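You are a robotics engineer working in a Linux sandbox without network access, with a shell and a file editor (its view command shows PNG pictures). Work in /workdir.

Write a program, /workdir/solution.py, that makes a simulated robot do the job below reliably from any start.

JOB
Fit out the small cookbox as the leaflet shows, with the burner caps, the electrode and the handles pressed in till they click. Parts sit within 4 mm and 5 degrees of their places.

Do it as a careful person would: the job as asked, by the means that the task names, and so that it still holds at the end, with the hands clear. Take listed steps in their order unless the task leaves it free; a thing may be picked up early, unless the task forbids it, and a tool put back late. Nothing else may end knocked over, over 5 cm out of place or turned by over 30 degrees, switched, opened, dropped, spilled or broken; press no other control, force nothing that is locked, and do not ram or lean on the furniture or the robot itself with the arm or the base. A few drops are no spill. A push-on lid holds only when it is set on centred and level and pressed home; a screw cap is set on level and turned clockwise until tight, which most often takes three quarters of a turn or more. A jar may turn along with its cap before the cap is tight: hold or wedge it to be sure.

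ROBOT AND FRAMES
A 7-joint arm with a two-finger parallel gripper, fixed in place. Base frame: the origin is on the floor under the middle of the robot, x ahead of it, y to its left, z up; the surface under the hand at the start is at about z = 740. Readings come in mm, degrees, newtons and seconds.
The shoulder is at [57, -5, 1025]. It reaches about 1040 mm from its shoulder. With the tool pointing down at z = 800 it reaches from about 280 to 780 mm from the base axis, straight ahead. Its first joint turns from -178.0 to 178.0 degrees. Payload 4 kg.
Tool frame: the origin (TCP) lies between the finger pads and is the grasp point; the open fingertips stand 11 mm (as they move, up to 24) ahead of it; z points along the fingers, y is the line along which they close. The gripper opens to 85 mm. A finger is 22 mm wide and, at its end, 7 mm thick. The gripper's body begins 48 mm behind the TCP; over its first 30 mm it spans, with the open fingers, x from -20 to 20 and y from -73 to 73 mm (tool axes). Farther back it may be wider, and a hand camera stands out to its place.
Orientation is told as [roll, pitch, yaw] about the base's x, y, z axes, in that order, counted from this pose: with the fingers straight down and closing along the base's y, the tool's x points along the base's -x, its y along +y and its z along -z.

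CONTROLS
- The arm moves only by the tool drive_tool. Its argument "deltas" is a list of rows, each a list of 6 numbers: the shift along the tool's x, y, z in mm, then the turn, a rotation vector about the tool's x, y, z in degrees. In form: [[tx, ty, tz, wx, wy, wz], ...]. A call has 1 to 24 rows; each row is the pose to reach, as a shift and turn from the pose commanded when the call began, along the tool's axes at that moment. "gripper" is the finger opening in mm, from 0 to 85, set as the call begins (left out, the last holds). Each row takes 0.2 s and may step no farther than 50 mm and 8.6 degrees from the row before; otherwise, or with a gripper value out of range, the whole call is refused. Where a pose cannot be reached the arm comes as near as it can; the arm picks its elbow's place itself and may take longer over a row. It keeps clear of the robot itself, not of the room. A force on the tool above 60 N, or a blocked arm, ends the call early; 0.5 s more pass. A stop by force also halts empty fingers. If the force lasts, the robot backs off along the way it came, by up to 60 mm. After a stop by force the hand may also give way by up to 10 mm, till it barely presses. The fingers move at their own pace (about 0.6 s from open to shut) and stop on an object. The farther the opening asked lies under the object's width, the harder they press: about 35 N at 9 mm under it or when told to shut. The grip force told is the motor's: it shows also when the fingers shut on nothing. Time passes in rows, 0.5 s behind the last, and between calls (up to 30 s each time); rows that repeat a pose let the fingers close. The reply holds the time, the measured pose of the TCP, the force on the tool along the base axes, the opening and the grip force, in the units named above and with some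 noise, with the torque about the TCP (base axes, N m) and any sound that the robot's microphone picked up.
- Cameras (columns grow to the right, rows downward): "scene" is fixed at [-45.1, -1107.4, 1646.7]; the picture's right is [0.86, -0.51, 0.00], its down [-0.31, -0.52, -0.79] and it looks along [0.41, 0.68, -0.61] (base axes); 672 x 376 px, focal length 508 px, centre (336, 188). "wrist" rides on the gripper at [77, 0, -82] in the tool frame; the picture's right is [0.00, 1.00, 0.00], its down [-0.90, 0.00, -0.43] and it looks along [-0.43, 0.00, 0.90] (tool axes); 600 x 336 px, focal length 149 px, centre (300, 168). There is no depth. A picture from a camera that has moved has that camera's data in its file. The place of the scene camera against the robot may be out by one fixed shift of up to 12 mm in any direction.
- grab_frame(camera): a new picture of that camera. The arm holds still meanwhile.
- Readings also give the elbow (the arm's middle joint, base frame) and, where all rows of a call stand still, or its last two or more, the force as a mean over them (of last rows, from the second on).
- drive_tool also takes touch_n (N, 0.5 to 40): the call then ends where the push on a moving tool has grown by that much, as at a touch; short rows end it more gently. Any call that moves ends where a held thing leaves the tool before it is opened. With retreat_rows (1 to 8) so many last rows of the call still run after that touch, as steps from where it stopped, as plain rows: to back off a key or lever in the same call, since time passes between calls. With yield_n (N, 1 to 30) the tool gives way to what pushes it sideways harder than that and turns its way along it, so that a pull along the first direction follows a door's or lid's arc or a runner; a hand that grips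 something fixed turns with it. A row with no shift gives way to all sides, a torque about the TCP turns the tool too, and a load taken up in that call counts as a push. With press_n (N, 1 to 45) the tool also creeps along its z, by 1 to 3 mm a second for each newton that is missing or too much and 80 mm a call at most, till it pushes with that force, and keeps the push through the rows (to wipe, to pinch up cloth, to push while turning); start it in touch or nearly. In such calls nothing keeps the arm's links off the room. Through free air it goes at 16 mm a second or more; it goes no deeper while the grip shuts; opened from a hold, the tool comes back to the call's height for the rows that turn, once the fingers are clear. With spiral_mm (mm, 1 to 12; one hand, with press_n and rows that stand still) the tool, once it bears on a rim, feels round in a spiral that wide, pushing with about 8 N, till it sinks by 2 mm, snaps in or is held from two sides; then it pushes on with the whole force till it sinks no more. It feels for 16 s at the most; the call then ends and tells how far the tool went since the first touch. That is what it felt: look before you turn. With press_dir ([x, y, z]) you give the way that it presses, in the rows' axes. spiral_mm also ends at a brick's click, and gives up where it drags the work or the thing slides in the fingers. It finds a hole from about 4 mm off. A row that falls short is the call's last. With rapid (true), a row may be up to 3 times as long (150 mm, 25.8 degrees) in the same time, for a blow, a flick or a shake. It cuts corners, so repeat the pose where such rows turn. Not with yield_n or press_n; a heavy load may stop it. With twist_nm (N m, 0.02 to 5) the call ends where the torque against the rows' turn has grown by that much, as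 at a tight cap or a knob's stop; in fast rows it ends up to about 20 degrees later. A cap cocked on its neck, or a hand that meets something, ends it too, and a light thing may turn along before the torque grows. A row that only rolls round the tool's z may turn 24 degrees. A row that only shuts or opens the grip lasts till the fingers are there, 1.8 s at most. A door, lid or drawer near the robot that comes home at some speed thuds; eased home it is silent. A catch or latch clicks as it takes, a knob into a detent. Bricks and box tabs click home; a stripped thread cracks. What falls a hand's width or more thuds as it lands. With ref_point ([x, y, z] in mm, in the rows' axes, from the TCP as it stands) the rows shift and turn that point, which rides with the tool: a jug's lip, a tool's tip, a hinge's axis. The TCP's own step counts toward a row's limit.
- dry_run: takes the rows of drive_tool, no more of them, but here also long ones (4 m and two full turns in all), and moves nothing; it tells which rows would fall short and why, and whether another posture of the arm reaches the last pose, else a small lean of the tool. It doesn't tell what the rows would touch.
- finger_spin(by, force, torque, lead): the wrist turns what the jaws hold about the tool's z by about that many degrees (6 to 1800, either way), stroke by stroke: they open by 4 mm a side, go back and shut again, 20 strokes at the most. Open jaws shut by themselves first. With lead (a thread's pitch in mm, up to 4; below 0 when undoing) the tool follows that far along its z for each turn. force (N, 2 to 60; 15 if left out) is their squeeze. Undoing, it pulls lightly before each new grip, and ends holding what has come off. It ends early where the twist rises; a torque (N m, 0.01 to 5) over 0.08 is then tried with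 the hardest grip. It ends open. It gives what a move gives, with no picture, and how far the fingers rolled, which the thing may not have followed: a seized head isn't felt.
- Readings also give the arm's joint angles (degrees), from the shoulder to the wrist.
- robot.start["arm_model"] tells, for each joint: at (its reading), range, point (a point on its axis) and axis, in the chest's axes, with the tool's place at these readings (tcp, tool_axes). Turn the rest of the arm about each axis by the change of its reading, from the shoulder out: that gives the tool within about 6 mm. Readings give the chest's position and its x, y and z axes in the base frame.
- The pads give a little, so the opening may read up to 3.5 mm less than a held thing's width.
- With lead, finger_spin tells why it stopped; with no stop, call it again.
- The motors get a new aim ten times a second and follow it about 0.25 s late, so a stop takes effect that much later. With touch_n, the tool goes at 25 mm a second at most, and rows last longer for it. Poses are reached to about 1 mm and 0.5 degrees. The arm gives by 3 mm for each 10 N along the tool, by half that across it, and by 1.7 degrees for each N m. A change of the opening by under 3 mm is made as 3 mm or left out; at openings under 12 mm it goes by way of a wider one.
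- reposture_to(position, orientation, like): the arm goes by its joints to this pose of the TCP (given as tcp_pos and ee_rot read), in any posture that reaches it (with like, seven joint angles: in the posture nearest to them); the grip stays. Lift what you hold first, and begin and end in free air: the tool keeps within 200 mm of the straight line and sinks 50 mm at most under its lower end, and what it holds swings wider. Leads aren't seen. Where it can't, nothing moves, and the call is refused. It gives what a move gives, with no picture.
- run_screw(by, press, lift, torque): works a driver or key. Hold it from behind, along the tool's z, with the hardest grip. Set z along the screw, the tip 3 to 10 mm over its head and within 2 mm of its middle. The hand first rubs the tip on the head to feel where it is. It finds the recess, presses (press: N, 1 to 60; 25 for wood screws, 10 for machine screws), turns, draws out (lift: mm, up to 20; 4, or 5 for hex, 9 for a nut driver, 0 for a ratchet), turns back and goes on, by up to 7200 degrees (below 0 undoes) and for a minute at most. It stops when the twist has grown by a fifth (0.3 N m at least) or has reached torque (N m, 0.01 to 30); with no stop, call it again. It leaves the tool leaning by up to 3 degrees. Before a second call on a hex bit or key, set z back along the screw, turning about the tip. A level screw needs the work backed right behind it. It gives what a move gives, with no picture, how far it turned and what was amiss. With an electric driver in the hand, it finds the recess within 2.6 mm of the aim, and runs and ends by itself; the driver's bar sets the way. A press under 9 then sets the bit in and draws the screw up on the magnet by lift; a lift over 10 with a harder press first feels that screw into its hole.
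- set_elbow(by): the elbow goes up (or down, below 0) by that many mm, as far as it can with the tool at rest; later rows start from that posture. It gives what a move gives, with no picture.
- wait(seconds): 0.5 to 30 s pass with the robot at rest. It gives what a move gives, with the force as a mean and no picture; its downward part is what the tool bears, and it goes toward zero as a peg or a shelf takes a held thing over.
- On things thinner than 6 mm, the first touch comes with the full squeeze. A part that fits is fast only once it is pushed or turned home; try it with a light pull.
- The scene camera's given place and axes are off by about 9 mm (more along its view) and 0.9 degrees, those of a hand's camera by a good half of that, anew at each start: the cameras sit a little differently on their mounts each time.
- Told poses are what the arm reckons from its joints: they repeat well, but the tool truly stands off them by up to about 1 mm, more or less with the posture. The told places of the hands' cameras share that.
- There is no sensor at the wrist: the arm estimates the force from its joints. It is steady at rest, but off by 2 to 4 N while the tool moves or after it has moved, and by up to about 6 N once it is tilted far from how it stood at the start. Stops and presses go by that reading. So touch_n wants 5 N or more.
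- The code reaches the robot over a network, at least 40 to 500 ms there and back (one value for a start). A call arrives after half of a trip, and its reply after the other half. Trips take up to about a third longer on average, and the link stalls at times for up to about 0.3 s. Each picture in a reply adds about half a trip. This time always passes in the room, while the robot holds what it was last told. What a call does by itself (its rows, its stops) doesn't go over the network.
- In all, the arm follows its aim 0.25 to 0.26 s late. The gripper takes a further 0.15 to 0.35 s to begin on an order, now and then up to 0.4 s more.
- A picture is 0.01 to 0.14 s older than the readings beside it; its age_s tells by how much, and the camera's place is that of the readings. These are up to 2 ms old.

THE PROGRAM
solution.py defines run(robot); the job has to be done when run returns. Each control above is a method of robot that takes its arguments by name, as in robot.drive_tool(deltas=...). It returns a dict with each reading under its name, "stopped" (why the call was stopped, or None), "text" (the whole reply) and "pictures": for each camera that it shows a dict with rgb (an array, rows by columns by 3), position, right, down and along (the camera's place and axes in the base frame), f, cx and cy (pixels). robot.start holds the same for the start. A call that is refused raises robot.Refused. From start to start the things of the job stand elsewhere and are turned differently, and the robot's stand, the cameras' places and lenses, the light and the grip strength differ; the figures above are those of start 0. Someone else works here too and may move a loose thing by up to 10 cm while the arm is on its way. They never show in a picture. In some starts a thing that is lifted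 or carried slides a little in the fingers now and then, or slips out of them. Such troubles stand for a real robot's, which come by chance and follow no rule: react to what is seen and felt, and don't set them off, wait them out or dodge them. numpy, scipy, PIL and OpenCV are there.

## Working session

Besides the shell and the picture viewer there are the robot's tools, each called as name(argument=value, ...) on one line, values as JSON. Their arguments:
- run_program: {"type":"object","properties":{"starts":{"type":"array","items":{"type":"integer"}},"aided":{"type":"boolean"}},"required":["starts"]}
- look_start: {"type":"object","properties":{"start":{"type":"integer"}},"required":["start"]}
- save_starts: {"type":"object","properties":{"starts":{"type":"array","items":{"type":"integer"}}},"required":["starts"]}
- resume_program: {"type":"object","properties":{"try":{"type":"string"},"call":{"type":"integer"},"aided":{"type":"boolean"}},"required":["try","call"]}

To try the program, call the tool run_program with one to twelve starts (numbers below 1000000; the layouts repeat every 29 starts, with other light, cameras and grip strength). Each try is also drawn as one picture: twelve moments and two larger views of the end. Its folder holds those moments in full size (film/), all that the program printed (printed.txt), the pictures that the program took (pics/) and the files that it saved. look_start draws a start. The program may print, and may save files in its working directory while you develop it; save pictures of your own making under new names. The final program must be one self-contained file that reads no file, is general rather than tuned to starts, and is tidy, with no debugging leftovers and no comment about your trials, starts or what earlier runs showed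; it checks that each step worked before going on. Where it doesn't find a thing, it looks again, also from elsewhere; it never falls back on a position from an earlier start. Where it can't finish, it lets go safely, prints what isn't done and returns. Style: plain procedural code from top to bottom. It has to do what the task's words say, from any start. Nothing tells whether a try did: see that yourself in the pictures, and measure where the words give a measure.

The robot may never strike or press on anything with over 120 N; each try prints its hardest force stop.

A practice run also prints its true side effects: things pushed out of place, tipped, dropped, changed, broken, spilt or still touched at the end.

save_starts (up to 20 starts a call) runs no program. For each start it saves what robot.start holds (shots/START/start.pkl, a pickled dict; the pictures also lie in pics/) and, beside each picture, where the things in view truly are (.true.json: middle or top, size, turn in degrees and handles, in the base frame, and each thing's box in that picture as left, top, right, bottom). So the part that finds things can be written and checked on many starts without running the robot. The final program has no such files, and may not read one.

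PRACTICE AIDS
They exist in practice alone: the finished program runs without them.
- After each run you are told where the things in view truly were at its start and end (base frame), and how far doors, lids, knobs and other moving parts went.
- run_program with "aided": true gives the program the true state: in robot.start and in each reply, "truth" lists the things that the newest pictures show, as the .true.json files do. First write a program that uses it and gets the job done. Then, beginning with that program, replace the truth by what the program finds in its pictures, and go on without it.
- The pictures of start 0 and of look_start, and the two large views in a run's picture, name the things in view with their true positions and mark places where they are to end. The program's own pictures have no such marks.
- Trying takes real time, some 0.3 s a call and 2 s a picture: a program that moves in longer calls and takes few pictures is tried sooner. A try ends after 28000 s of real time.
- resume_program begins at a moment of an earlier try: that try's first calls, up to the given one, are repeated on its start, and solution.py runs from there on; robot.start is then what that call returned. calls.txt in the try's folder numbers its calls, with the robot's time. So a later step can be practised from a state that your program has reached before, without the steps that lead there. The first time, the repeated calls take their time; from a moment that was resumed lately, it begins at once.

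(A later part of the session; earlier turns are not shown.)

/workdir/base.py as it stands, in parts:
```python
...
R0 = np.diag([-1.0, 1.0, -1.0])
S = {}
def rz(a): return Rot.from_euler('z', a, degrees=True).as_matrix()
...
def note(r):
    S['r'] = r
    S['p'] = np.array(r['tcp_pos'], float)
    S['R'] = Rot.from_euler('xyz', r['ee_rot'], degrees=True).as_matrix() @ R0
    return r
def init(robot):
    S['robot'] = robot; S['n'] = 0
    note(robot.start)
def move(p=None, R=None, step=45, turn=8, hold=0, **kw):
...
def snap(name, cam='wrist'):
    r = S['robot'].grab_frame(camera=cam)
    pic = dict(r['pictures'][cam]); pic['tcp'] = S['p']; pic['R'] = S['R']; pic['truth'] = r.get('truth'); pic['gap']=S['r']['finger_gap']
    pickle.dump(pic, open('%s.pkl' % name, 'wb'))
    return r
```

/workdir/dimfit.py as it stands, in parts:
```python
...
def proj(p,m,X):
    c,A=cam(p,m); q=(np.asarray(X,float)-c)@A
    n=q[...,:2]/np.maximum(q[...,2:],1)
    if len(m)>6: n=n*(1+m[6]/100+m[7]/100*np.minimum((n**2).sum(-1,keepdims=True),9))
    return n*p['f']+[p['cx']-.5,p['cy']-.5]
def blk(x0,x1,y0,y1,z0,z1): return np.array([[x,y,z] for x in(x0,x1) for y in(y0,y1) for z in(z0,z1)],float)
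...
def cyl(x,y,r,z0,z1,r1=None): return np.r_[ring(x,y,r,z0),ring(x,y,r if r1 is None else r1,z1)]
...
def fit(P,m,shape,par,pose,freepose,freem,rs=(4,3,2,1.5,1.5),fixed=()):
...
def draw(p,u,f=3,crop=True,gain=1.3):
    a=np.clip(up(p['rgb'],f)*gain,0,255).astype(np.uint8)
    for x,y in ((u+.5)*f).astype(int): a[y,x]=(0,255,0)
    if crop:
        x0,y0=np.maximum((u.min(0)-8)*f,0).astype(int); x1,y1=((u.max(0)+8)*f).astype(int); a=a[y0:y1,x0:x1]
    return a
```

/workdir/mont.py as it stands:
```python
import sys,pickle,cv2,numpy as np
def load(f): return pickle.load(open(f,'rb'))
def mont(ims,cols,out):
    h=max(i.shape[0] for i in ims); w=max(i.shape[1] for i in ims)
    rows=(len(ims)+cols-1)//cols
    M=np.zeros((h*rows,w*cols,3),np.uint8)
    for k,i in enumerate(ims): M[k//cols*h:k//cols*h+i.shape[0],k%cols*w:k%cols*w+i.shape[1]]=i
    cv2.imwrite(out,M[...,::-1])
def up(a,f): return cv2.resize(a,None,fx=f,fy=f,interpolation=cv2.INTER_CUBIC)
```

View /workdir/v/a.png

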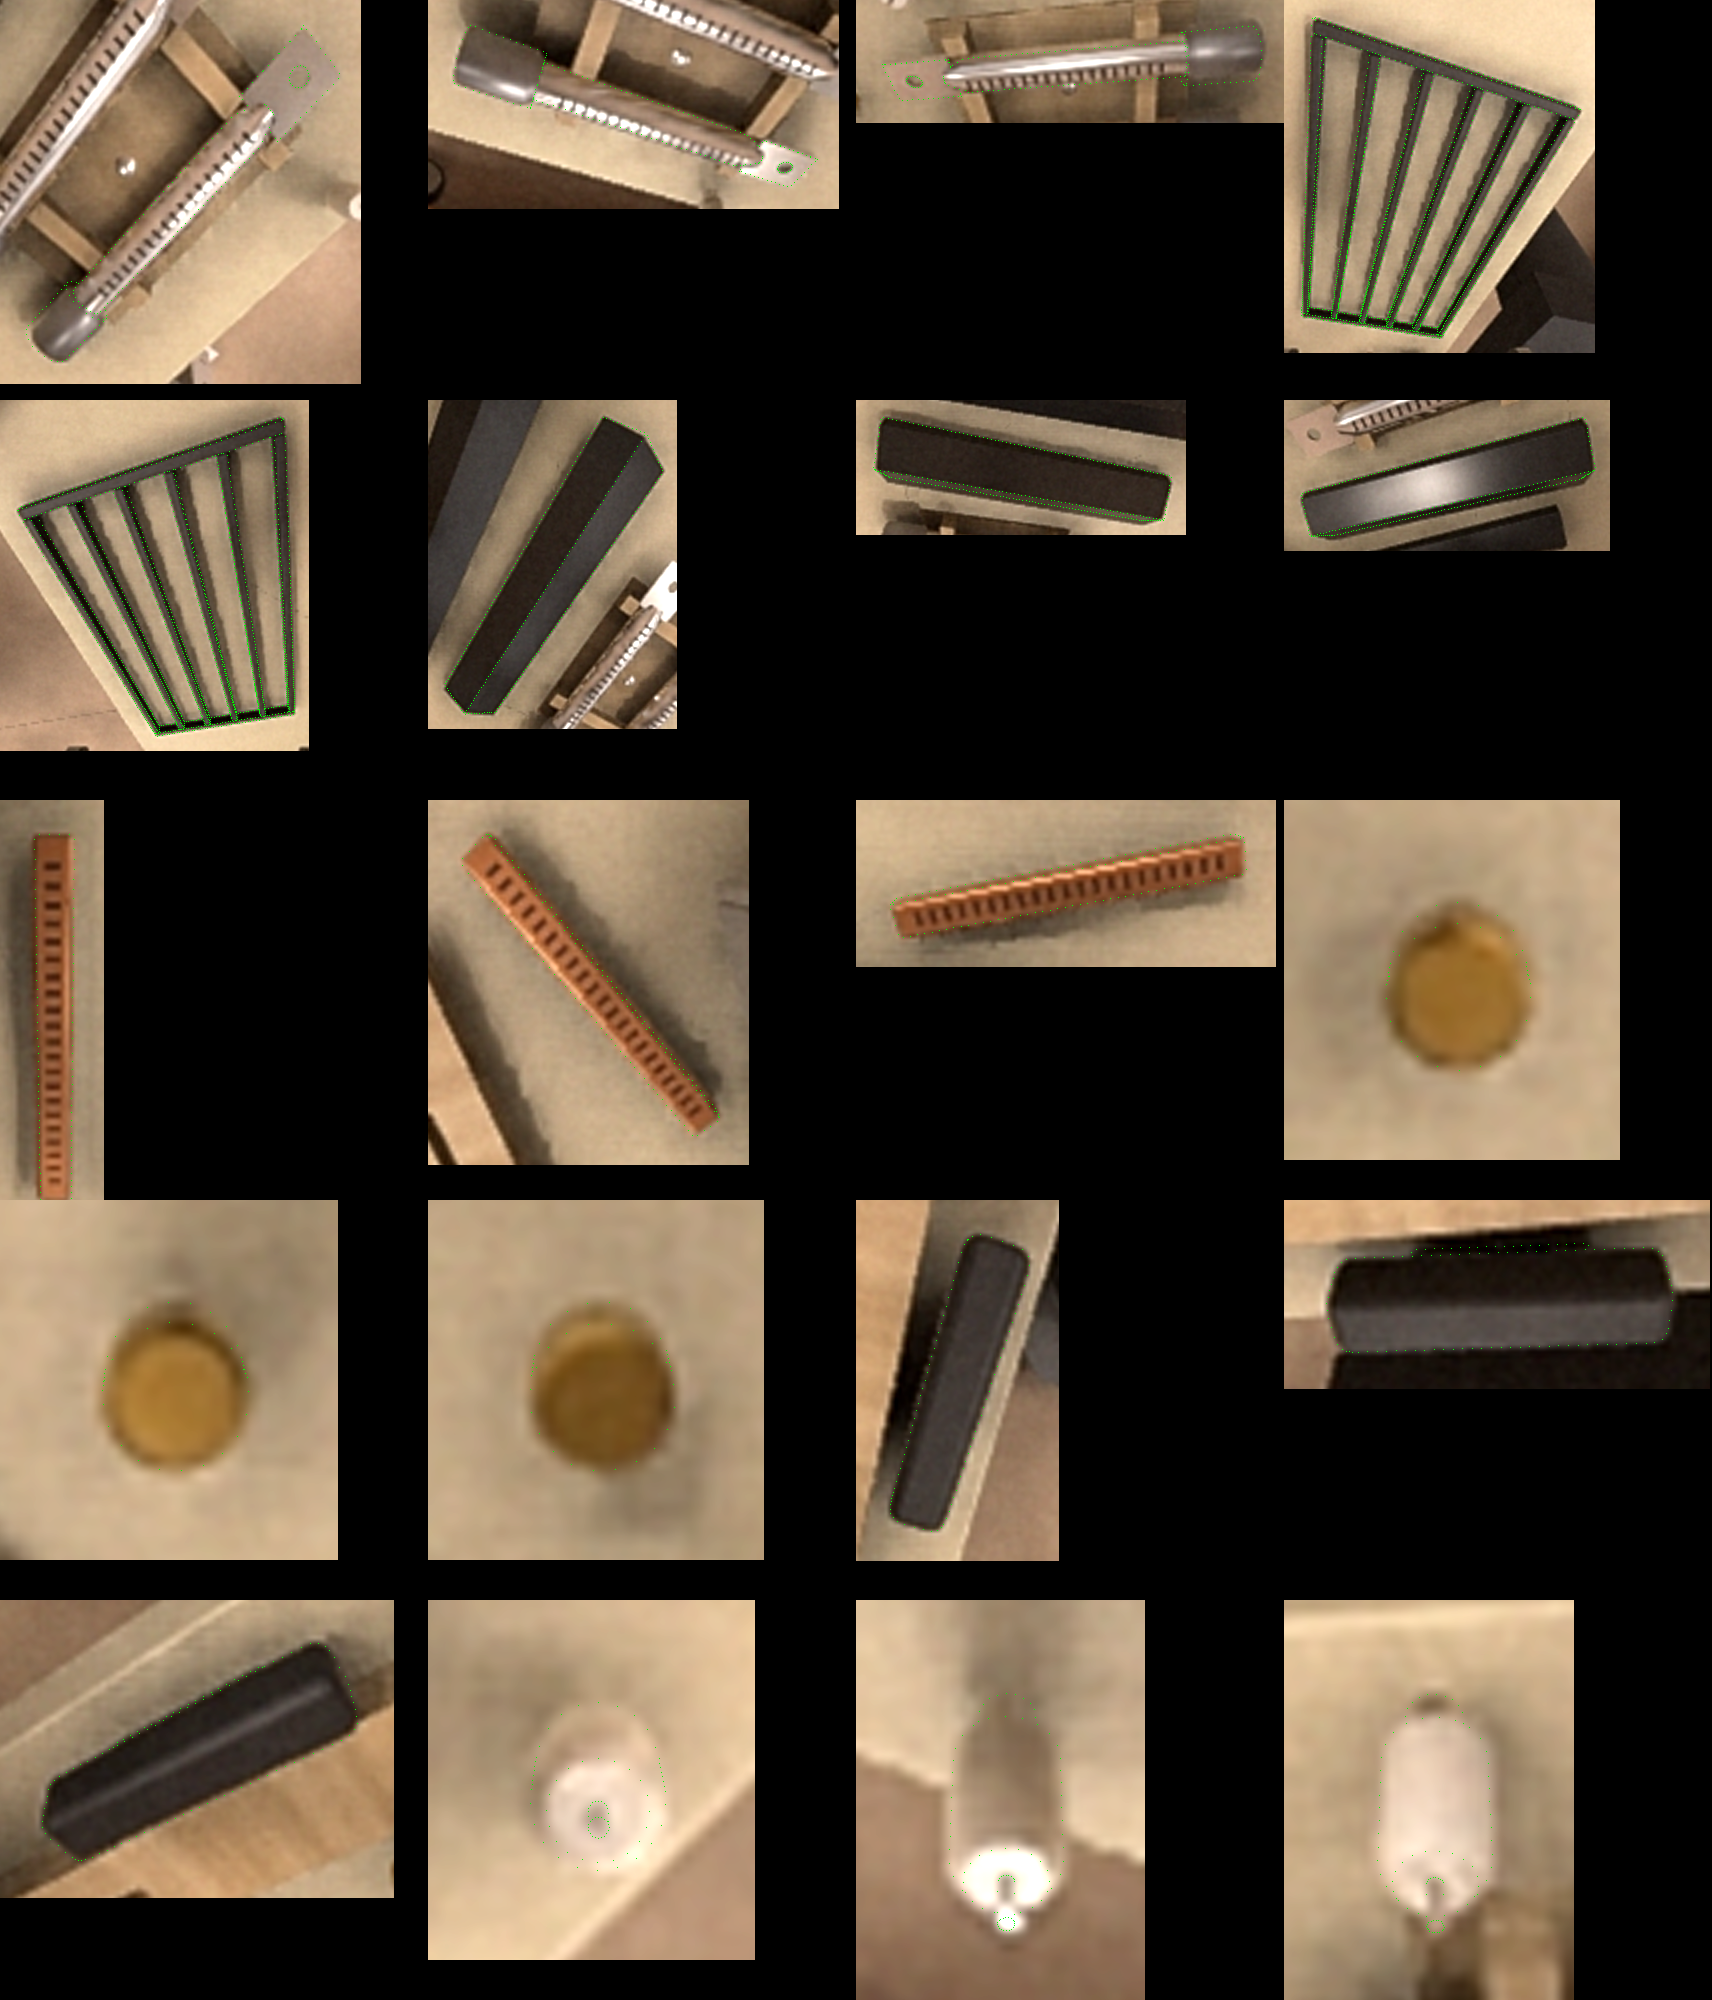

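```bash
cd /workdir && cat > exp.py <<'E'
def say(tag):
    r=S['r']; extra=[l for l in r['text'].split('\n') if l.split(':')[0] not in ('t','tcp_pos','ee_rot','ft_force','ft_torque','finger_gap','finger_force','joint angles','elbow','chest position','chest axes',"joints allow a turn about the tool's z of")]
    print(tag,r['t'],r['tcp_pos'],r['ee_rot'],'F',r['ft_force'],'gap',r['finger_gap'],r['finger_force'],extra)
def az(p): return np.degrees(np.arctan2(p[1],p[0]-60))
def travel(p,yaw,**kw):
    y0=np.degrees(np.arctan2(-S['R'][1,0],-S['R'][0,0]))
    y0=S.get('yaw',0)+(y0-S.get('yaw',0)+180)%360-180
    yaw=az(p)-180+(yaw-az(p))%360-180
    n=int(abs(yaw-y0)//150+1); p0=S['p']
    for i in range(1,n+1): move(p0+(np.array(p)-p0)*i/n,rz(y0+(yaw-y0)*i/n)@R0,**kw)
    S['yaw']=yaw
    return rz(yaw)@R0
def exact(p,R):
    for i in range(4):
        move(p,R); e=np.linalg.norm(S['p']-p); print('   err',(S['p']-p).round(1),Rot.from_matrix(S['R']@R.T).as_rotvec(degrees=True).round(1))
        if e<.35: break
def run(robot):
    init(robot)
    travel([500,0,1000],-180)
    T=snap('s0')['truth']; T=T+[t for t in robot.start['truth'] if all(t['centre']!=q['centre'] for q in T)]
    box=[t for t in T if t['name']=='small cookbox'][0]; by=box['yaw']+90; B=np.r_[box['centre'][:2],740]+[.4,.4,0]
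    plan=[('short burner',-90,18,36,(-2.3,72,37),180),('short burner',-90,18,36,(-2.3,-72,37),180),
      ('burner cap',None,19,32,(68.5,72,47),180),('burner cap',None,19,32,(68.5,-72,47),180),
      ('crossover tube',0,20,28,(20,0,37),90),('spark electrode',None,18,30,(-42,0,37),180),
      ('short heat tent',90,10.5,56,(0,72,65),180),('short heat tent',90,10.5,56,(0,0,65),180),('short heat tent',90,10.5,56,(0,-72,65),180),
      ('small grate',90,20,42,(0,67.5,86),180),('small grate',90,20,42,(0,-67.5,86),180),
      ('carry handle',90,23,36,(0,155.2,83),180),('carry handle',90,23,36,(0,-155.2,83),180)]
    for k,(n,off,dz,op,dest,dyaw) in enumerate(plan):
        t=[t for t in T if t['name']==n][0]; T.remove(t); c=np.array(t['centre']); print('====',k,n,c,t['yaw'])
        if off is None: yaw=az(c)-180
        else:
            yaw=t['yaw']+off
            if k>1: yaw=az(c)-180+(yaw-az(c)+90)%180-90
        R=travel([*c[:2],900],yaw,gripper=op); say('over'); snap('o%d'%k)
        exact(c+[0,0,dz+35],R); snap('n%d'%k); move(c+[0,0,dz],R,touch_n=8); say('down')
        move(gripper=0,hold=3); say('shut'); snap('g%d'%k)
        move([*c[:2],900],R,hold=3); say('lift'); snap('h%d'%k)
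        d=B+rz(by)@np.array(dest)+[0,0,dz]
        R=travel([*d[:2],900],by+dyaw); say('above')
        exact(d+[0,0,22],R); snap('p%d'%k)
        move(d-[0,0,4],R,touch_n=6,step=3); say('touch %s'%d)
        if n in('burner cap','spark electrode','carry handle'):
            note(robot.drive_tool(deltas=[[0]*6]*4,press_n=30,spiral_mm=4)); say('press')
        snap('q%d'%k)
        move(gripper=S['r']['finger_gap']+10,hold=2); say('open')
        move([*d[:2],900],R); r=snap('d%d'%k)
        print([(t['name'],(rz(-by)@(np.array(t['centre'])-B)).round(1),t['yaw'],t['tilt']) for t in r['truth'] if np.linalg.norm(np.array(t['centre'])-d)<45 and t['name']==n or t['name']=='small cookbox'])
E
cat base.py exp.py > solution.py
```

```text
(no output)
```

run_program(starts=[9], aided=true)

```text
start 9: the program ran to its end; ended at 376 s after 303 calls; force stops 1, the hardest at 68 N; side effects: none; picture: runs/008_start9/film.png
truly, at the start (base frame, mm): short burner middle [399.0, 369.0, 759.0], turned 180.0 degrees; small grate middle [464.0, -263.0, 745.0], turned 175.0 degrees; short burner middle [453.0, 369.0, 759.0], turned 180.0 degrees; small grate middle [687.0, -315.0, 745.0], turned 150.0 degrees; short heat tent middle [532.0, 394.0, 752.0], turned 0.0 degrees; short heat tent middle [611.0, 366.0, 752.0], turned 0.0 degrees; short heat tent middle [754.0, 338.0, 752.0], turned -75.0 degrees; crossover tube middle [582.0, 233.0, 747.0], turned 3.0 degrees; burner cap middle [454.0, -109.0, 749.0], turned 105.0 degrees; burner cap middle [437.0, 228.0, 749.0], turned 121.0 degrees; carry handle middle [396.0, 119.0, 763.0], turned 0.0 degrees; carry handle middle [396.0, -40.0, 763.0], turned 0.0 degrees; spark electrode middle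 [449.0, 187.0, 760.0], turned 130.0 degrees; small cookbox middle [619.0, 41.0, 786.0], turned -90.0 degrees
truly, at the end (base frame, mm): short burner middle [617.0, 114.0, 778.0], turned -90.0 degrees; small grate middle [620.0, 109.0, 827.0], turned -90.0 degrees; short burner middle [617.0, -30.0, 778.0], turned -90.0 degrees; small grate middle [620.0, -26.0, 827.0], turned 90.0 degrees; short heat tent middle [620.0, 113.0, 806.0], turned -90.0 degrees; short heat tent middle [608.0, 445.0, 752.0], turned -2.0 degrees; short heat tent middle [754.0, 338.0, 752.0], turned -75.0 degrees; crossover tube middle [582.0, 233.0, 747.0], turned 3.0 degrees; burner cap middle [688.0, -31.0, 788.0], turned 89.0 degrees; carry handle middle [619.0, 196.0, 824.0], turned -90.0 degrees; carry handle middle [619.0, -114.0, 824.0], turned 90.0 degrees; spark electrode middle [577.0, 41.0, 777.0], turned 105.0 degrees; small cookbox middle [619.0, 41.0, 786.0], turned -90.0 degrees; cookbox leaflet middle [928.0, 42.0, 873.0], turned -90.0 degrees
 1, the hardest at 68 N', "stopped in row 7: the force on the tool changed by as much as was asked; the commanded pose now lies on the row's line, as far along as the tool got"]
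press 331.6 [620.3, 195.3, 856.3] [-0.7, 0.3, 179.3] F [-0.2, 3.6, 5.4] gap 20.1 33.7 ['mean force: [-0.67, 0.34, 7.64]', 'the tool went since the first touch: [1.2, -1.5, 0.6]', 'stops so far: 1, the hardest at 68 N']
open 333.6 [620.2, 195.3, 856.3] [-0.7, 0.3, 179.3] F [-0.2, 0.4, -1.3] gap 30.0 0.2 ['mean force: [-0.19, 0.45, -0.98]', 'stops so far: 1, the hardest at 68 N']
[('carry handle', array([ -0.4, 154.6,  84. ]), -90.0, 0), ('small cookbox', array([-0.4, -0.4, 46. ]), -90.0, 0)]
==== 12 carry handle [396. -40. 763.] 0.0
over 337.8 [395.9, -40.0, 900.4] [-0.1, -0.4, 90.0] F [-0.1, 1.2, -0.8] gap 36.0 0.1 ['stops so far: 1, the hardest at 68 N']
   err [-1.1 -0.8 -0.7] [-0.5  0.3  0.2]
   err [1.  0.8 0.7] [ 0.3 -0.  -0.4]
   err [ 0.1  0.1 -0.1] [-0.1 -0.3  0.1]
down 342.5 [395.8, -40.6, 785.6] [0.5, 0.0, 90.1] F [-0.5, -0.7, 0.8] gap 36.0 0.1 ['stops so far: 1, the hardest at 68 N']
shut 344.5 [395.7, -40.6, 785.8] [0.5, 0.1, 90.1] F [-0.4, -0.5, 1.0] gap 20.1 33.9 ['mean force: [-0.44, -0.72, 0.82]', 'stops so far: 1, the hardest at 68 N']
lift 346.5 [395.2, -40.8, 899.8] [-0.2, 0.1, 90.1] F [0.1, -0.3, -2.8] gap 20.1 34.3 ['mean force: [-0.16, -0.47, -2.12]', 'stops so far: 1, the hardest at 68 N']
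above 349.6 [619.6, -113.7, 899.9] [-0.3, -0.1, 179.7] F [-1.1, 0.1, -1.3] gap 20.1 33.6 ['stops so far: 1, the hardest at 68 N']
   err [0.  0.6 0.8] [-0.1 -0.3  0.2]
   err [-0.1 -0.9 -0.8] [-0.1 -0.3  0.2]
   err [0.1 0.6 0.1] [ 0.   0.4 -0.3]
   err [0.  0.5 0.2] [0.3 0.  0.2]
touch [ 619.4 -113.8  846. ] 355.0 [619.2, -114.3, 855.6] [0.1, 0.2, -179.8] F [-0.3, -0.6, 1.8] gap 20.1 33.5 ['stops so far: 1, the hardest at 68 N', "stopped in row 7: the force on the tool changed by as much as was asked; the commanded pose now lies on the row's line, as far along as the tool got"]
press 373.2 [619.5, -116.0, 852.4] [-3.1, 0.4, 179.8] F [-0.7, -3.0, 22.8] gap 20.1 33.8 ['mean force: [-0.71, -0.67, 8.63]', 'the tool went since the first touch: [0.2, -1.9, -3.4]', 'stops so far: 1, the hardest at 68 N']
open 375.1 [619.5, -118.1, 850.0] [-2.9, 0.3, 179.8] F [-0.3, -2.4, -2.5] gap 29.7 0.1 ['mean force: [0.21, -2.3, -2.06]', 'stops so far: 1, the hardest at 68 N']
[('carry handle', array([  -0.4, -155.4,   84. ]), 90.0, 0), ('small cookbox', array([-0.4, -0.4, 46. ]), -90.0, 0)]
```

```bash
cd /workdir && sed -e "s/'stops so far[^']*'//; s/the force on the tool changed by as much as was asked; the commanded pose now lies on the row's line, as far along as the tool got/TOUCH/" runs/008_start9/printed.txt | grep -v "^above\|^over\|^open\|err \[" | cut -c1-260 | head -96; grep "err \[" runs/008_start9/printed.txt | head -24
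```

```text
==== 0 short burner [399. 369. 759.] 180.0
down 14.8 [398.6, 368.9, 776.2] [0.1, -0.1, 90.1] F [0.1, 0.2, 0.6] gap 36.3 0.0 []
shut 16.6 [398.3, 368.6, 777.0] [-0.1, 0.2, 90.0] F [-0.3, 0.1, 0.9] gap 18.2 34.1 ['mean force: [-0.24, 0.03, 0.81]']
lift 18.5 [399.2, 369.1, 899.7] [0.2, -0.1, 90.1] F [0.4, -0.1, -0.9] gap 18.2 33.7 ['mean force: [0.02, -0.2, -1.15]']
touch [617.1 113.4 795. ] 27.7 [617.3, 113.8, 797.1] [-0.1, -0.2, -179.8] F [1.2, 0.1, 0.3] gap 18.2 33.6 ["stopped in row 9: TOUCH"]
[('short burner', array([-2.4, 72.6, 38. ]), -90.0, 0), ('small cookbox', array([-0.4, -0.4, 46. ]), -90.0, 0)]
==== 1 short burner [453. 369. 759.] 180.0
down 41.8 [453.0, 369.2, 776.7] [0.2, 0.2, 89.9] F [0.6, 0.0, 1.9] gap 36.3 0.1 []
shut 43.8 [453.1, 369.2, 776.6] [0.2, 0.2, 89.9] F [0.8, 0.3, 1.7] gap 18.2 33.5 ['mean force: [0.78, 0.07, 1.82]']
lift 45.7 [452.9, 368.4, 900.6] [-0.2, -0.1, 89.8] F [-0.4, 0.1, -1.5] gap 17.5 33.8 ['mean force: [-0.62, 0.03, -0.99]']
touch [617.1 -30.6 795. ] 55.0 [616.7, -30.6, 796.5] [-0.1, -0.6, 179.8] F [-0.9, -0.6, 1.5] gap 17.5 33.1 ["stopped in row 9: TOUCH"]
[('short burner', array([ -2.4, -71.4,  38. ]), -90.0, 0), ('small cookbox', array([-0.4, -0.4, 46. ]), -90.0, 0)]
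==== 2 burner cap [ 454. -109.  749.] 105.0
down 66.8 [453.6, -109.2, 768.3] [-0.1, 0.0, 164.6] F [0.7, -0.5, 1.4] gap 31.7 0.0 []
shut 68.8 [453.8, -109.3, 768.4] [-0.1, 0.0, 164.6] F [0.7, -0.6, 1.5] gap 15.5 33.7 ['mean force: [0.7, -0.51, 1.51]']
lift 70.7 [454.4, -108.9, 899.6] [-0.1, 0.0, 164.6] F [-0.2, -0.2, -1.2] gap 15.5 33.7 ['mean force: [-0.4, -0.03, -0.57]']
touch [687.9 113.4 806. ] 80.2 [687.9, 113.3, 808.9] [-0.2, -0.1, -179.8] F [-0.1, 0.2, 1.6] gap 15.5 34.0 ["stopped in row 9: TOUCH"]
press 86.5 [689.1, 113.3, 803.3] [-0.1, 0.0, -179.8] F [-0.6, 1.3, 1.8] gap 15.5 33.9 ['mean force: [-3.26, -0.69, 10.09]', 'the tool went since the first touch: [1.0, 0.0, -5.5]', 'heard: snap', 'stopped in row 4: it sank and bears again, or is held from two 
[('burner cap', array([68.6, 71.6, 48. ]), 113.0, 0), ('small cookbox', array([-0.4, -0.4, 46. ]), -90.0, 0)]
==== 3 burner cap [437. 228. 749.] 121.0
down 97.5 [436.3, 227.5, 767.9] [0.0, -0.1, -148.5] F [-0.5, 0.5, 2.1] gap 32.3 0.1 []
shut 99.5 [437.1, 228.0, 768.0] [0.0, -0.1, -148.5] F [-1.1, 0.1, 1.5] gap 15.8 33.7 ['mean force: [-1.1, 0.2, 1.42]']
lift 101.4 [436.8, 228.3, 900.0] [0.2, 0.0, -148.9] F [-0.4, 0.4, -1.1] gap 15.8 33.5 ['mean force: [-0.34, 0.36, -0.71]']
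touch [687.9 -30.6 806. ] 110.0 [687.8, -30.8, 808.7] [0.0, -0.3, -179.8] F [0.3, 0.8, 0.9] gap 15.8 33.4 ["stopped in row 9: TOUCH"]
press 117.9 [688.4, -30.4, 803.3] [0.3, 0.1, -180.0] F [-0.5, 0.5, 1.3] gap 15.8 33.6 ['mean force: [-1.37, 0.28, 8.77]', 'the tool went since the first touch: [0.1, 0.2, -5.1]', 'heard: snap', 'stopped in row 4: it sank and bears again, or is held from two si
[('burner cap', array([ 68.6, -72.4,  48. ]), 89.0, 0), ('small cookbox', array([-0.4, -0.4, 46. ]), -90.0, 0)]
==== 4 crossover tube [582. 233. 747.] 3.0
down 128.8 [581.8, 237.4, 803.3] [0.0, 0.6, -176.7] F [-0.8, 1.9, 1.9] gap 30.4 0.0 [, "stopped in row 1: TOUCH"]
shut 130.6 [582.5, 236.7, 803.2] [0.0, 0.6, -176.7] F [-0.1, 0.2, 0.5] gap 0.0 27.5 ['mean force: [-0.3, 0.75, 0.65]', ]
lift 132.5 [581.3, 233.3, 900.2] [-0.1, -0.1, -177.2] F [0.3, 0.0, 0.5] gap 0.0 27.9 ['mean force: [-0.17, 0.07, 0.66]', ]
touch [639.4  41.4 797. ] 141.4 [639.6, 41.4, 792.5] [0.2, 0.0, 89.7] F [1.2, 0.2, 2.0] gap 0.0 27.2 []
[('small cookbox', array([-0.4, -0.4, 46. ]), -90.0, 0)]
==== 5 spark electrode [449. 187. 760.] 130.0
down 153.9 [447.6, 186.8, 777.9] [0.0, 0.0, -154.2] F [0.3, -0.7, 0.7] gap 30.0 0.1 []
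shut 155.7 [447.8, 186.9, 778.0] [0.1, -0.5, -154.2] F [0.1, -0.2, 0.2] gap 13.5 33.7 ['mean force: [0.01, -0.21, 0.23]', ]
lift 157.6 [448.6, 186.6, 900.2] [0.0, 0.0, -154.2] F [0.3, 0.5, -0.3] gap 13.5 34.1 ['mean force: [0.14, 0.43, 0.1]', ]
touch [577.4  41.4 795. ] 164.8 [576.9, 41.7, 807.0] [-0.2, 0.1, 179.9] F [-0.2, -0.8, 1.0] gap 13.5 33.9 [, "stopped in row 6: TOUCH"]
press 168.7 [576.4, 41.5, 796.5] [-0.1, -0.1, 180.0] F [-0.4, -0.5, 0.5] gap 13.5 33.6 ['mean force: [-3.33, -0.73, 9.27]', 'the tool went since the first touch: [-0.5, -0.2, -10.3]', 'heard: snap', , 'stopped in row 4: it sank and bears again, or is held from
[('spark electrode', array([-42.4,  -0.4,  37. ]), 105.0, 0), ('small cookbox', array([-0.4, -0.4, 46. ]), -90.0, 0)]
==== 6 short heat tent [532. 394. 752.] 0.0
down 180.7 [532.3, 393.9, 764.2] [0.2, 0.1, -90.2] F [-0.7, -0.6, 4.0] gap 56.4 0.2 []
shut 182.4 [532.1, 393.8, 762.8] [-0.1, 0.2, -90.2] F [-0.6, -0.6, 0.3] gap 43.9 33.8 ['mean force: [-0.47, -0.35, 1.2]', ]
lift 184.6 [531.8, 394.2, 900.1] [0.0, 0.0, -89.9] F [-0.4, -0.2, -1.4] gap 43.9 33.7 ['mean force: [-0.41, -0.32, -1.26]', ]
touch [619.4 113.4 815.5] 193.7 [619.9, 113.4, 816.7] [0.0, 0.3, 180.0] F [0.2, -0.3, -1.5] gap 43.9 33.4 [, "stopped in row 9: TOUCH"]
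[('short heat tent', array([ 0.6, 71.6, 66. ]), -90.0, 0), ('small cookbox', array([-0.4, -0.4, 46. ]), -90.0, 0)]
==== 7 short heat tent [611. 366. 752.] 0.0
down 205.4 [611.2, 366.6, 776.2] [0.0, 0.0, -89.8] F [-0.3, -0.2, 1.3] gap 55.1 0.6 [, "stopped in row 1: TOUCH"]
shut 207.3 [615.7, 367.7, 786.6] [0.7, 0.7, -90.3] F [1.6, 0.4, 11.6] gap 0.0 27.9 ['mean force: [0.49, -0.08, 9.88]', ]
lift 209.3 [607.7, 365.8, 889.3] [-0.7, -0.3, -89.9] F [0.3, -0.9, -0.2] gap 0.0 27.1 ['mean force: [0.3, -0.67, -0.01]', ]
touch [619.4  41.4 815.5] 218.2 [619.2, 41.8, 811.8] [-0.2, 0.3, 179.9] F [0.4, 0.6, 1.4] gap 0.0 26.8 []
[('small cookbox', array([-0.4, -0.4, 46. ]), -90.0, 0)]
==== 8 short heat tent [754. 338. 752.] -75.0
down 232.8 [729.0, 296.3, 845.8] [-0.1, 1.5, -167.0] F [0.1, -0.5, 0.0] gap 56.4 0.0 ['out of reach, approached as far as the arm can: row 1 (row 1: joint 4 at its end (1 is at the shoulder); short by 20.0 mm and 1.0 degrees)', ]
shut 235.0 [728.9, 296.2, 845.3] [-0.2, 1.5, -167.0] F [-0.3, 0.1, -0.2] gap 0.0 25.8 ['mean force: [-0.22, 0.07, -0.19]', ]
lift 236.3 [728.6, 297.3, 847.7] [-0.2, 1.6, -167.0] F [0.0, -0.4, -1.3] gap 0.0 25.7 ['out of reach, approached as far as the arm can: row 1 (row 1: joint 4 at its end (1 is at the shoulder); short by 34.0 mm and 1.0 degrees)', ]
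touch [619.4 -30.6 815.5] 243.6 [619.2, -29.9, 810.9] [-0.2, 0.0, -179.8] F [0.5, 0.4, 0.8] gap 0.0 25.6 []
[('small cookbox', array([-0.4, -0.4, 46. ]), -90.0, 0)]
==== 9 small grate [ 464. -263.  745.] 175.0
down 254.4 [463.0, -263.1, 764.8] [0.2, 0.0, 84.8] F [-0.5, -0.7, 1.7] gap 41.9 0.0 []
shut 256.2 [463.4, -263.0, 764.9] [0.1, 0.1, 84.9] F [-1.1, -1.0, 1.4] gap 30.4 33.8 ['mean force: [-0.81, -0.68, 1.88]', ]
lift 258.3 [463.9, -263.2, 899.6] [0.1, 0.1, 84.8] F [0.4, 0.3, -4.9] gap 30.4 34.1 ['mean force: [0.15, 0.35, -4.55]', ]
touch [619.4 108.9 846. ] 267.2 [619.5, 108.6, 847.2] [-0.1, 0.1, 179.9] F [0.2, 0.3, -3.3] gap 30.4 34.3 [, "stopped in row 9: TOUCH"]
[('small grate', array([ 0.6, 67.6, 87. ]), -90.0, 0), ('small cookbox', array([-0.4, -0.4, 46. ]), -90.0, 0)]
==== 10 small grate [ 687. -315.  745.] 150.0
down 278.7 [687.5, -314.7, 765.0] [0.3, 0.1, -119.7] F [0.1, -0.4, 0.5] gap 43.2 0.0 []
shut 280.4 [687.2, -314.5, 764.8] [0.2, 0.1, -119.7] F [-1.0, -0.2, -0.1] gap 30.4 33.4 ['mean force: [-0.2, -0.48, 0.76]', ]
lift 282.6 [687.4, -315.8, 900.1] [0.0, 0.1, -119.7] F [-1.2, -0.2, -6.3] gap 30.4 33.7 ['mean force: [-0.91, -0.52, -5.26]', ]
touch [619.4 -26.1 846. ] 291.1 [619.9, -26.1, 847.0] [0.1, 0.0, 179.9] F [0.1, -0.7, -5.2] gap 30.4 33.8 [, "stopped in row 9: TOUCH"]
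[('small grate', array([  0.6, -67.4,  87. ]), 90.0, 0), ('small cookbox', array([-0.4, -0.4, 46. ]), -90.0, 0)]
==== 11 carry handle [396. 119. 763.] 0.0
down 302.4 [395.7, 118.9, 786.0] [-0.1, 0.0, -90.2] F [1.0, 0.0, 1.8] gap 36.3 0.3 []
shut 304.2 [395.7, 118.9, 786.0] [-0.1, 0.0, -90.2] F [1.1, -0.1, 1.7] gap 20.1 33.7 ['mean force: [1.07, -0.03, 1.74]', ]
lift 306.1 [395.8, 119.4, 899.5] [-0.2, -0.3, -90.1] F [0.0, 0.2, -0.9] gap 20.1 33.2 ['mean force: [-0.22, -0.01, -0.52]', ]
touch [619.4 196.6 846. ] 314.4 [618.7, 196.7, 855.8] [0.2, 0.1, -179.8] F [-0.3, -0.6, 1.7] gap 20.1 33.0 [, "stopped in row 7: TOUCH"]
press 331.6 [620.3, 195.3, 856.3] [-0.7, 0.3, 179.3] F [-0.2, 3.6, 5.4] gap 20.1 33.7 ['mean force: [-0.67, 0.34, 7.64]', 'the tool went since the first touch: [1.2, -1.5, 0.6]', ]
[('carry handle', array([ -0.4, 154.6,  84. ]), -90.0, 0), ('small cookbox', array([-0.4, -0.4, 46. ]), -90.0, 0)]
==== 12 carry handle [396. -40. 763.] 0.0
down 342.5 [395.8, -40.6, 785.6] [0.5, 0.0, 90.1] F [-0.5, -0.7, 0.8] gap 36.0 0.1 []
shut 344.5 [395.7, -40.6, 785.8] [0.5, 0.1, 90.1] F [-0.4, -0.5, 1.0] gap 20.1 33.9 ['mean force: [-0.44, -0.72, 0.82]', ]
lift 346.5 [395.2, -40.8, 899.8] [-0.2, 0.1, 90.1] F [0.1, -0.3, -2.8] gap 20.1 34.3 ['mean force: [-0.16, -0.47, -2.12]', ]
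touch [ 619.4 -113.8  846. ] 355.0 [619.2, -114.3, 855.6] [0.1, 0.2, -179.8] F [-0.3, -0.6, 1.8] gap 20.1 33.5 [, "stopped in row 7: TOUCH"]
press 373.2 [619.5, -116.0, 852.4] [-3.1, 0.4, 179.8] F [-0.7, -3.0, 22.8] gap 20.1 33.8 ['mean force: [-0.71, -0.67, 8.63]', 'the tool went since the first touch: [0.2, -1.9, -3.4]', ]
[('carry handle', array([  -0.4, -155.4,   84. ]), 90.0, 0), ('small cookbox', array([-0.4, -0.4, 46. ]), -90.0, 0)]
   err [-0.3 -0.6 -0.3] [0.3 0.1 0. ]
   err [0.2 0.3 1. ] [-0.1 -0.2  0. ]
   err [-0.3 -0.3 -0.8] [0.2 0.1 0.1]
   err [0.7 0.6 0.1] [0.1 0.  0.1]
   err [-0.3  0.9  0.4] [ 0.1 -0.1  0.2]
   err [ 0.3 -0.2  0.5] [ 0.1 -0.1  0.2]
   err [-0.5 -0.5 -0.2] [-0.2  0.3 -0.3]
   err [ 0.5 -0.3  0.7] [ 0.1 -0.1  0.2]
   err [-0.6  0.2 -0.2] [-0.1  0.1 -0.1]
   err [0.8 0.3 0.3] [-0.1  0.1 -0.2]
   err [-0.9 -0.1  0.2] [-0.1  0.1 -0.1]
   err [0.  0.3 0.1] [ 0.2 -0.3  0.4]
   err [0.1 0.2 0.8] [-0.3  0.2 -0.1]
   err [-0.7 -0.3 -0.2] [-0.  -0.2 -0.2]
   err [ 0.9 -0.6 -0.7] [ 0.  -0.2  0.4]
   err [0.  0.5 0.3] [-0.3  0.1 -0.1]
   err [0.  0.2 0.3] [ 0.1 -0.   0.1]
   err [0.2 0.3 0.5] [ 0.1 -0.   0.1]
   err [ 0.3  0.5 -0.5] [ 0.1 -0.   0.1]
   err [-0.4 -0.4  0.1] [-0.1  0.2 -0.3]
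   err [-0.7  0.   1.1] [0.2 0.1 0.2]
   err [ 0.2  0.6 -1.2] [0.2 0.2 0.2]
   err [-0.6  0.2 -0.2] [-0.3 -0.2 -0.3]
   err [ 0.9  0.  -0.4] [0.2 0.2 0.2]
```

```bash
cd /workdir && python3 -c "
from mont import *
L=lambda k:load('runs/008_start9/%s.pkl'%k)['rgb']
mont([up(L(a+str(k))[20:290,170:430],1.25) for k in (0,3,5,6,9,11) for a in 'nghpqd'],6,'v/a.png')
"
```

```text
(no output)
```

View /workdir/v/a.png

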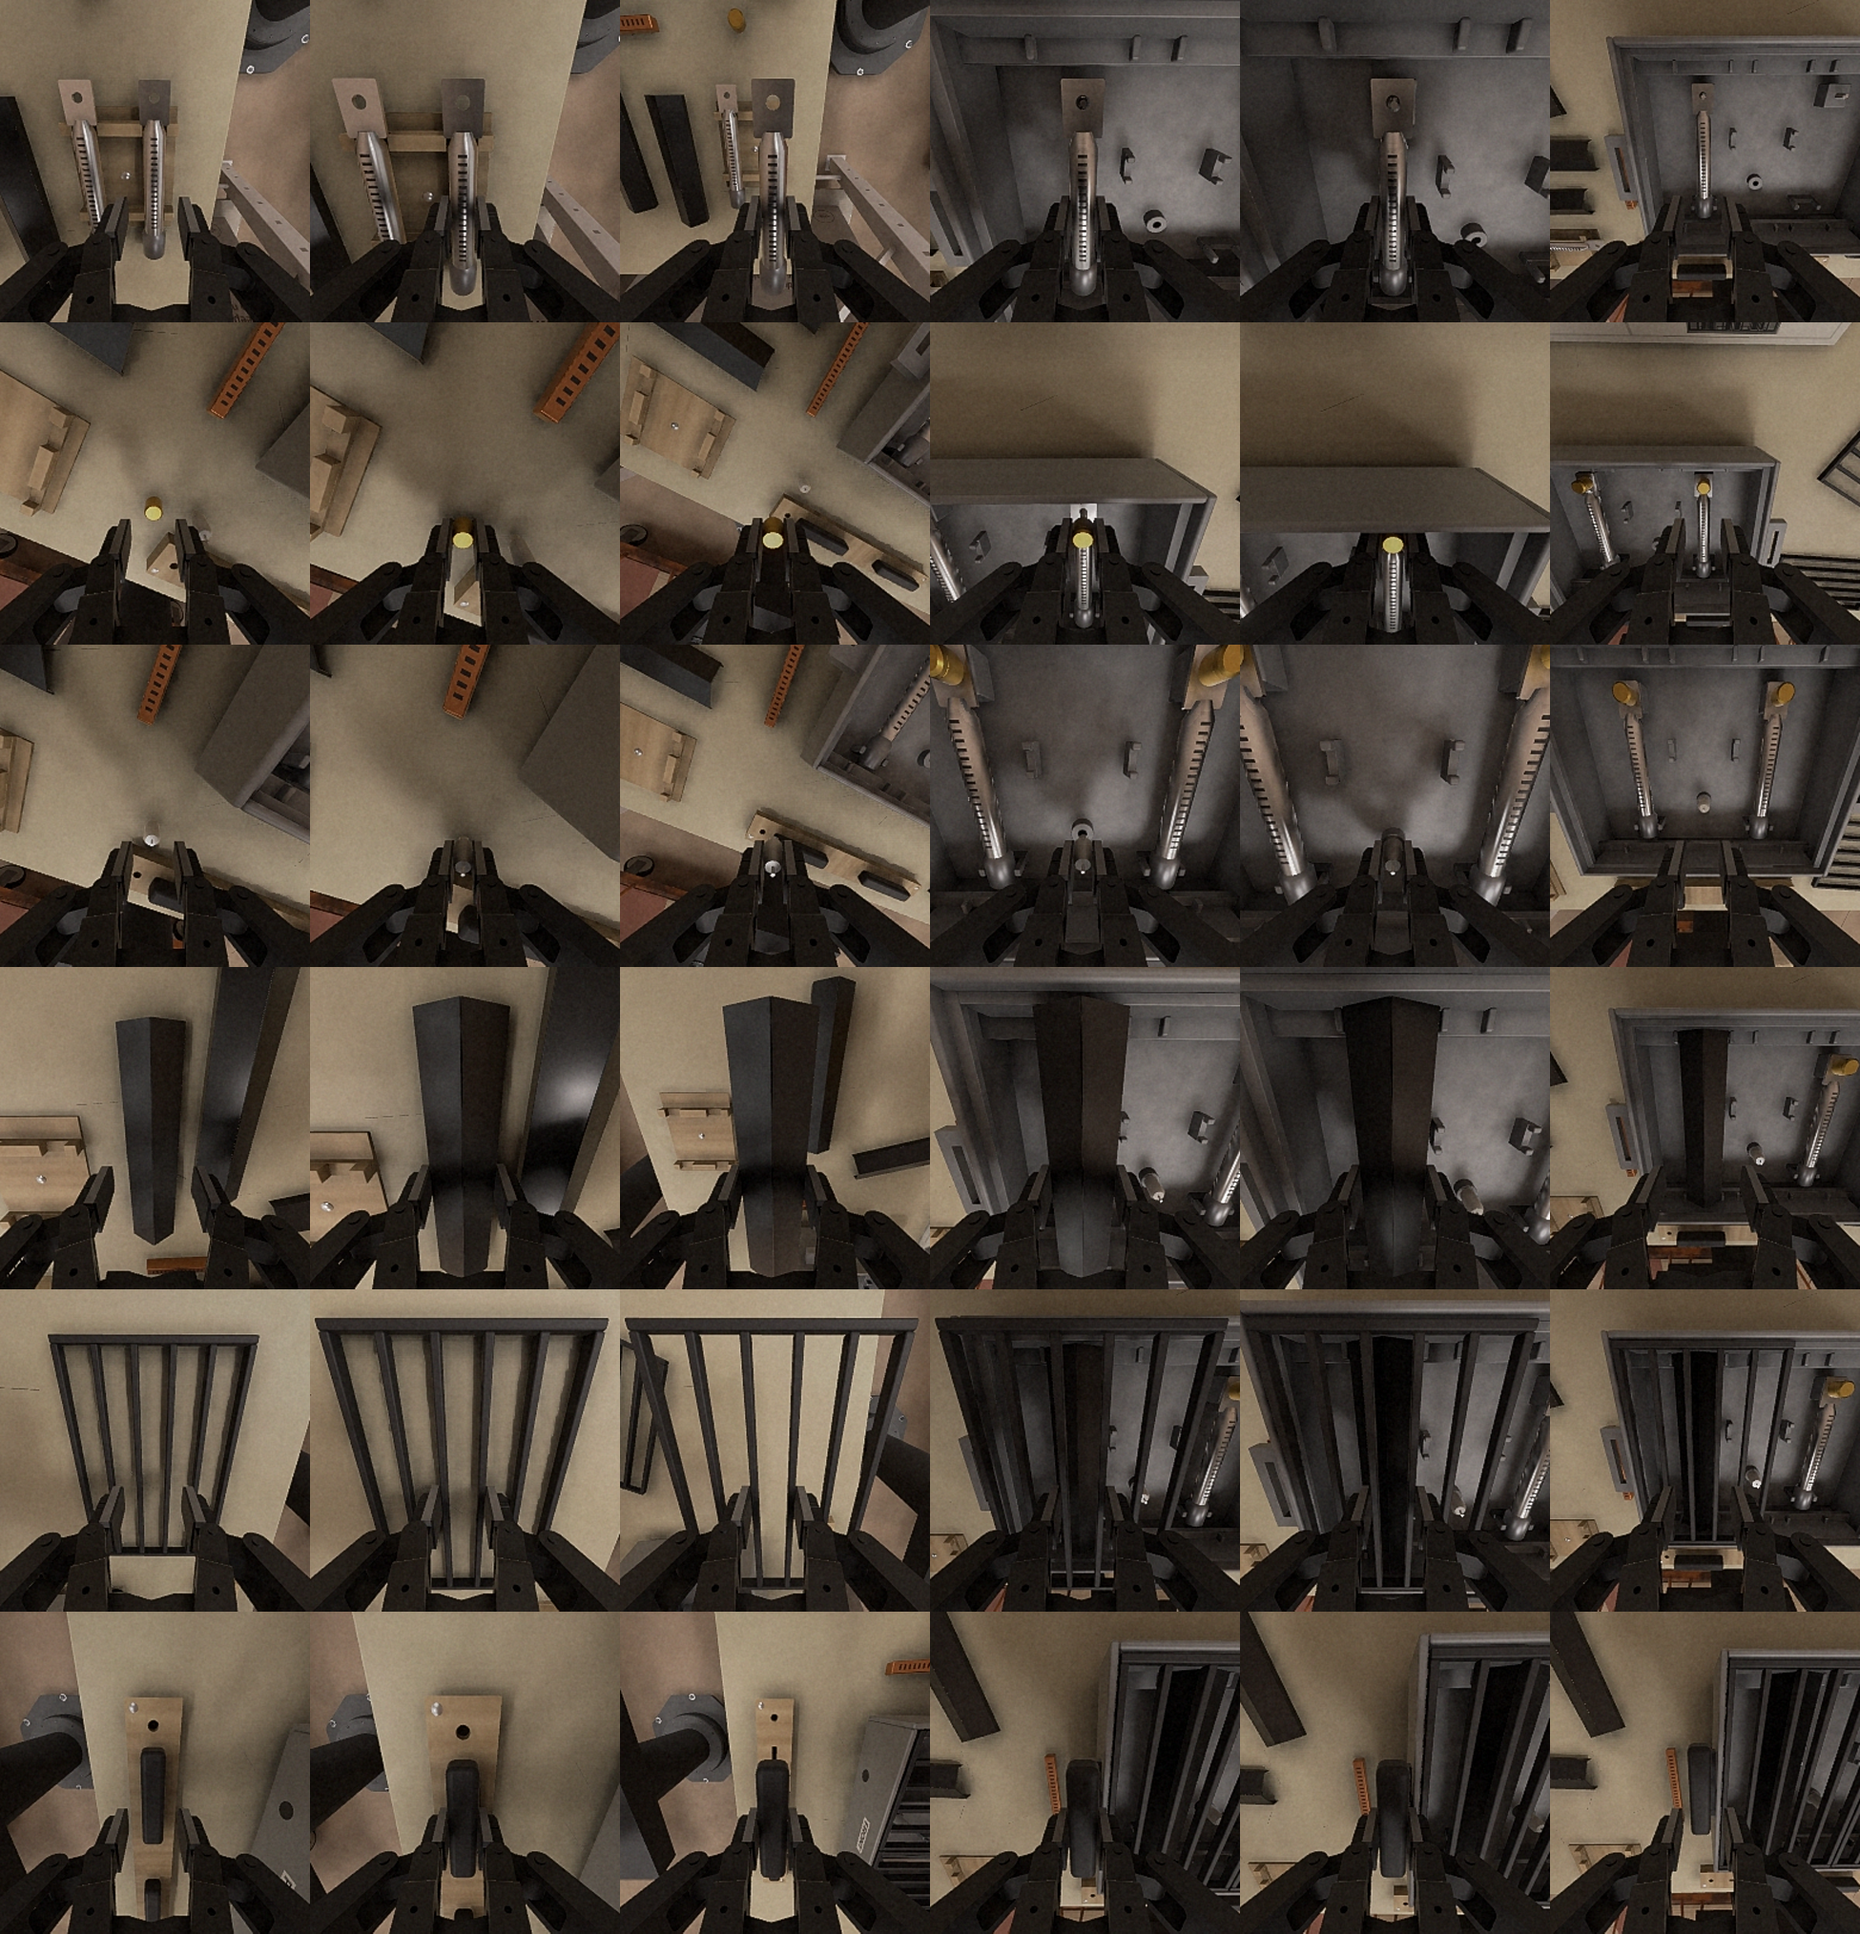

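```bash
cd /workdir && grep -o "stopped in row 4: it sank.*" runs/008_start9/printed.txt | head -1; python3 -c "
from mont import *
for n in ('d6','o7','n7','g7'):
    p=load('runs/008_start9/%s.pkl'%n); print(n,p['tcp'],[t['centre'] for t in p['truth'] if 'tent' in t['name']])
import os
print(os.path.getmtime('runs/008_start9/d12.pkl')-os.path.getmtime('runs/008_start9/s0.pkl'))
"
cat > fitpad.py <<'E'
import dimfit
from dimfit import *
from types import SimpleNamespace as NS
_,_,m=load('box2.pkl')
P=[load('runs/007_start2/b%d.pkl'%k) for k in range(58)]
c=np.mean([p['R'].T@(p['position']-p['tcp']) for p in P],0); ax={k:np.mean([p['R'].T@p[k] for p in P],0) for k in('right','down','along')}
print(c,ax,np.std([p['R'].T@(p['position']-p['tcp']) for p in P],0))
p=dict(P[0]); p.update(ax); p['position']=c; p['rgb']=np.percentile([q['rgb'] for q in P],75,axis=0).astype(np.uint8)
dimfit.free=lambda u:(u[:,1]<228)
def pads(q):
    o=NS(**q); a=np.radians([0,30,60,90])
    prof=[(t*(o.w-o.r+o.r*np.cos(b)),o.tip-o.r+o.r*np.sin(b)) for t in(1,-1) for b in a]+[(o.w,-27),(-o.w,-27)]
    return [np.array([[x,s*y,z] for x,z in prof for y in(o.h,o.o)]) for s in(1,-1)],[]
q,pose,_,O=fit([p],m,pads,dict(w=11,r=3,tip=11,h=42.6,o=50),[0]*6,[2,2,1e-5,1e-5,1e-5,1e-5],[1e-5]*8,rs=(2,2,1.5,1.5))
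def hand(gap):
    h=gap/2; a=np.arcsin((h-5.7)/57.5); tip=57.5*np.cos(a)-33; t=np.arcsin(37/57.5)-a
    inner,outer=(h+7.5,tip-44.5),(h+25.5,tip-51); kn=(30.6+31.5*np.cos(t)+3.8*np.sin(t),-83.5+31.5*np.sin(t)-3.8*np.cos(t))
    link=lambda js,r,w:np.concatenate([cyl(y,z,r,-w,w)[:,[2,0,1]] for y,z in js])
    F=[blk(-11,11,h,h+7.5,tip-38,tip),link([inner,outer,(h+7,tip-33)],5.5,13.5),link([inner,(13.2,-77.5)],6,19.5),link([outer,kn],6.5,13.5)]
    return F+[f*[1,-1,1] for f in F]+[np.r_[blk(-20,20,-20,20,-62,-62),cyl(0,0,38,-78,-140)]]
def over(p,m,gap):
    a=np.clip(up(p['rgb'],2)*1.8,0,255).astype(np.uint8); pp=dict(p); pp.update(ax); pp['position']=c
    for V in hand(gap): cv2.polylines(a,[cv2.convexHull(((proj(pp,m,V)+.5)*2).astype(np.int32))],True,(0,255,0))
    return a[330:,100:1100]
mont([draw(*O[0],f=5,gain=1.8),over(p,m,85.2),over(load('runs/006_start27/b18.pkl'),np.array([2,-.5,-1.5,-.13,-.13,.13]),20),over(load('runs/008_start9/h6.pkl'),np.array([5,0,0,0,0,0.]),44)],2,'v/a.png')
E
python3 fitpad.py
```

```text
stopped in row 4: it sank and bears again, or is held from two sides; the commanded pose is now the measured one']
d6 [619.5 113.7 900.3] [[620.0, 113.0, 806.0], [594.0, 444.0, 752.0], [754.0, 338.0, 752.0]]
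o7 [612.3 365.6 899.4] [[620.0, 113.0, 806.0], [594.0, 444.0, 752.0], [754.0, 338.0, 752.0]]
n7 [610.8 365.2 796.9] [[620.0, 113.0, 806.0], [594.0, 444.0, 752.0], [754.0, 338.0, 752.0]]
g7 [615.7 367.7 786.6] [[620.0, 113.0, 806.0], [612.0, 447.0, 752.0], [754.0, 338.0, 752.0]]
381.9409282207489
[ 7.69739755e+01  2.46232840e-02 -8.12407638e+01] {'right': array([-4.35218277e-05,  1.00000905e+00, -7.76443522e-06]), 'down': array([-9.02705935e-01, -3.80164079e-05, -4.30256283e-01]), 'along': array([-4.30259222e-01, -1.04728797e-05,  9.02695780e-01])} [0.18571653 0.22440738 0.15899585]
w=12.2(0.5) r=7.3(1.5) tip=11.9(1.8) h=43.1(0.8) o=48.3(0.9)
pose [ 0.41 -0.05  0.    0.    0.    0.  ] m [-0.92 -3.3  -6.79 -0.65  0.22 -0.16  0.    0.  ] med 0.111
```

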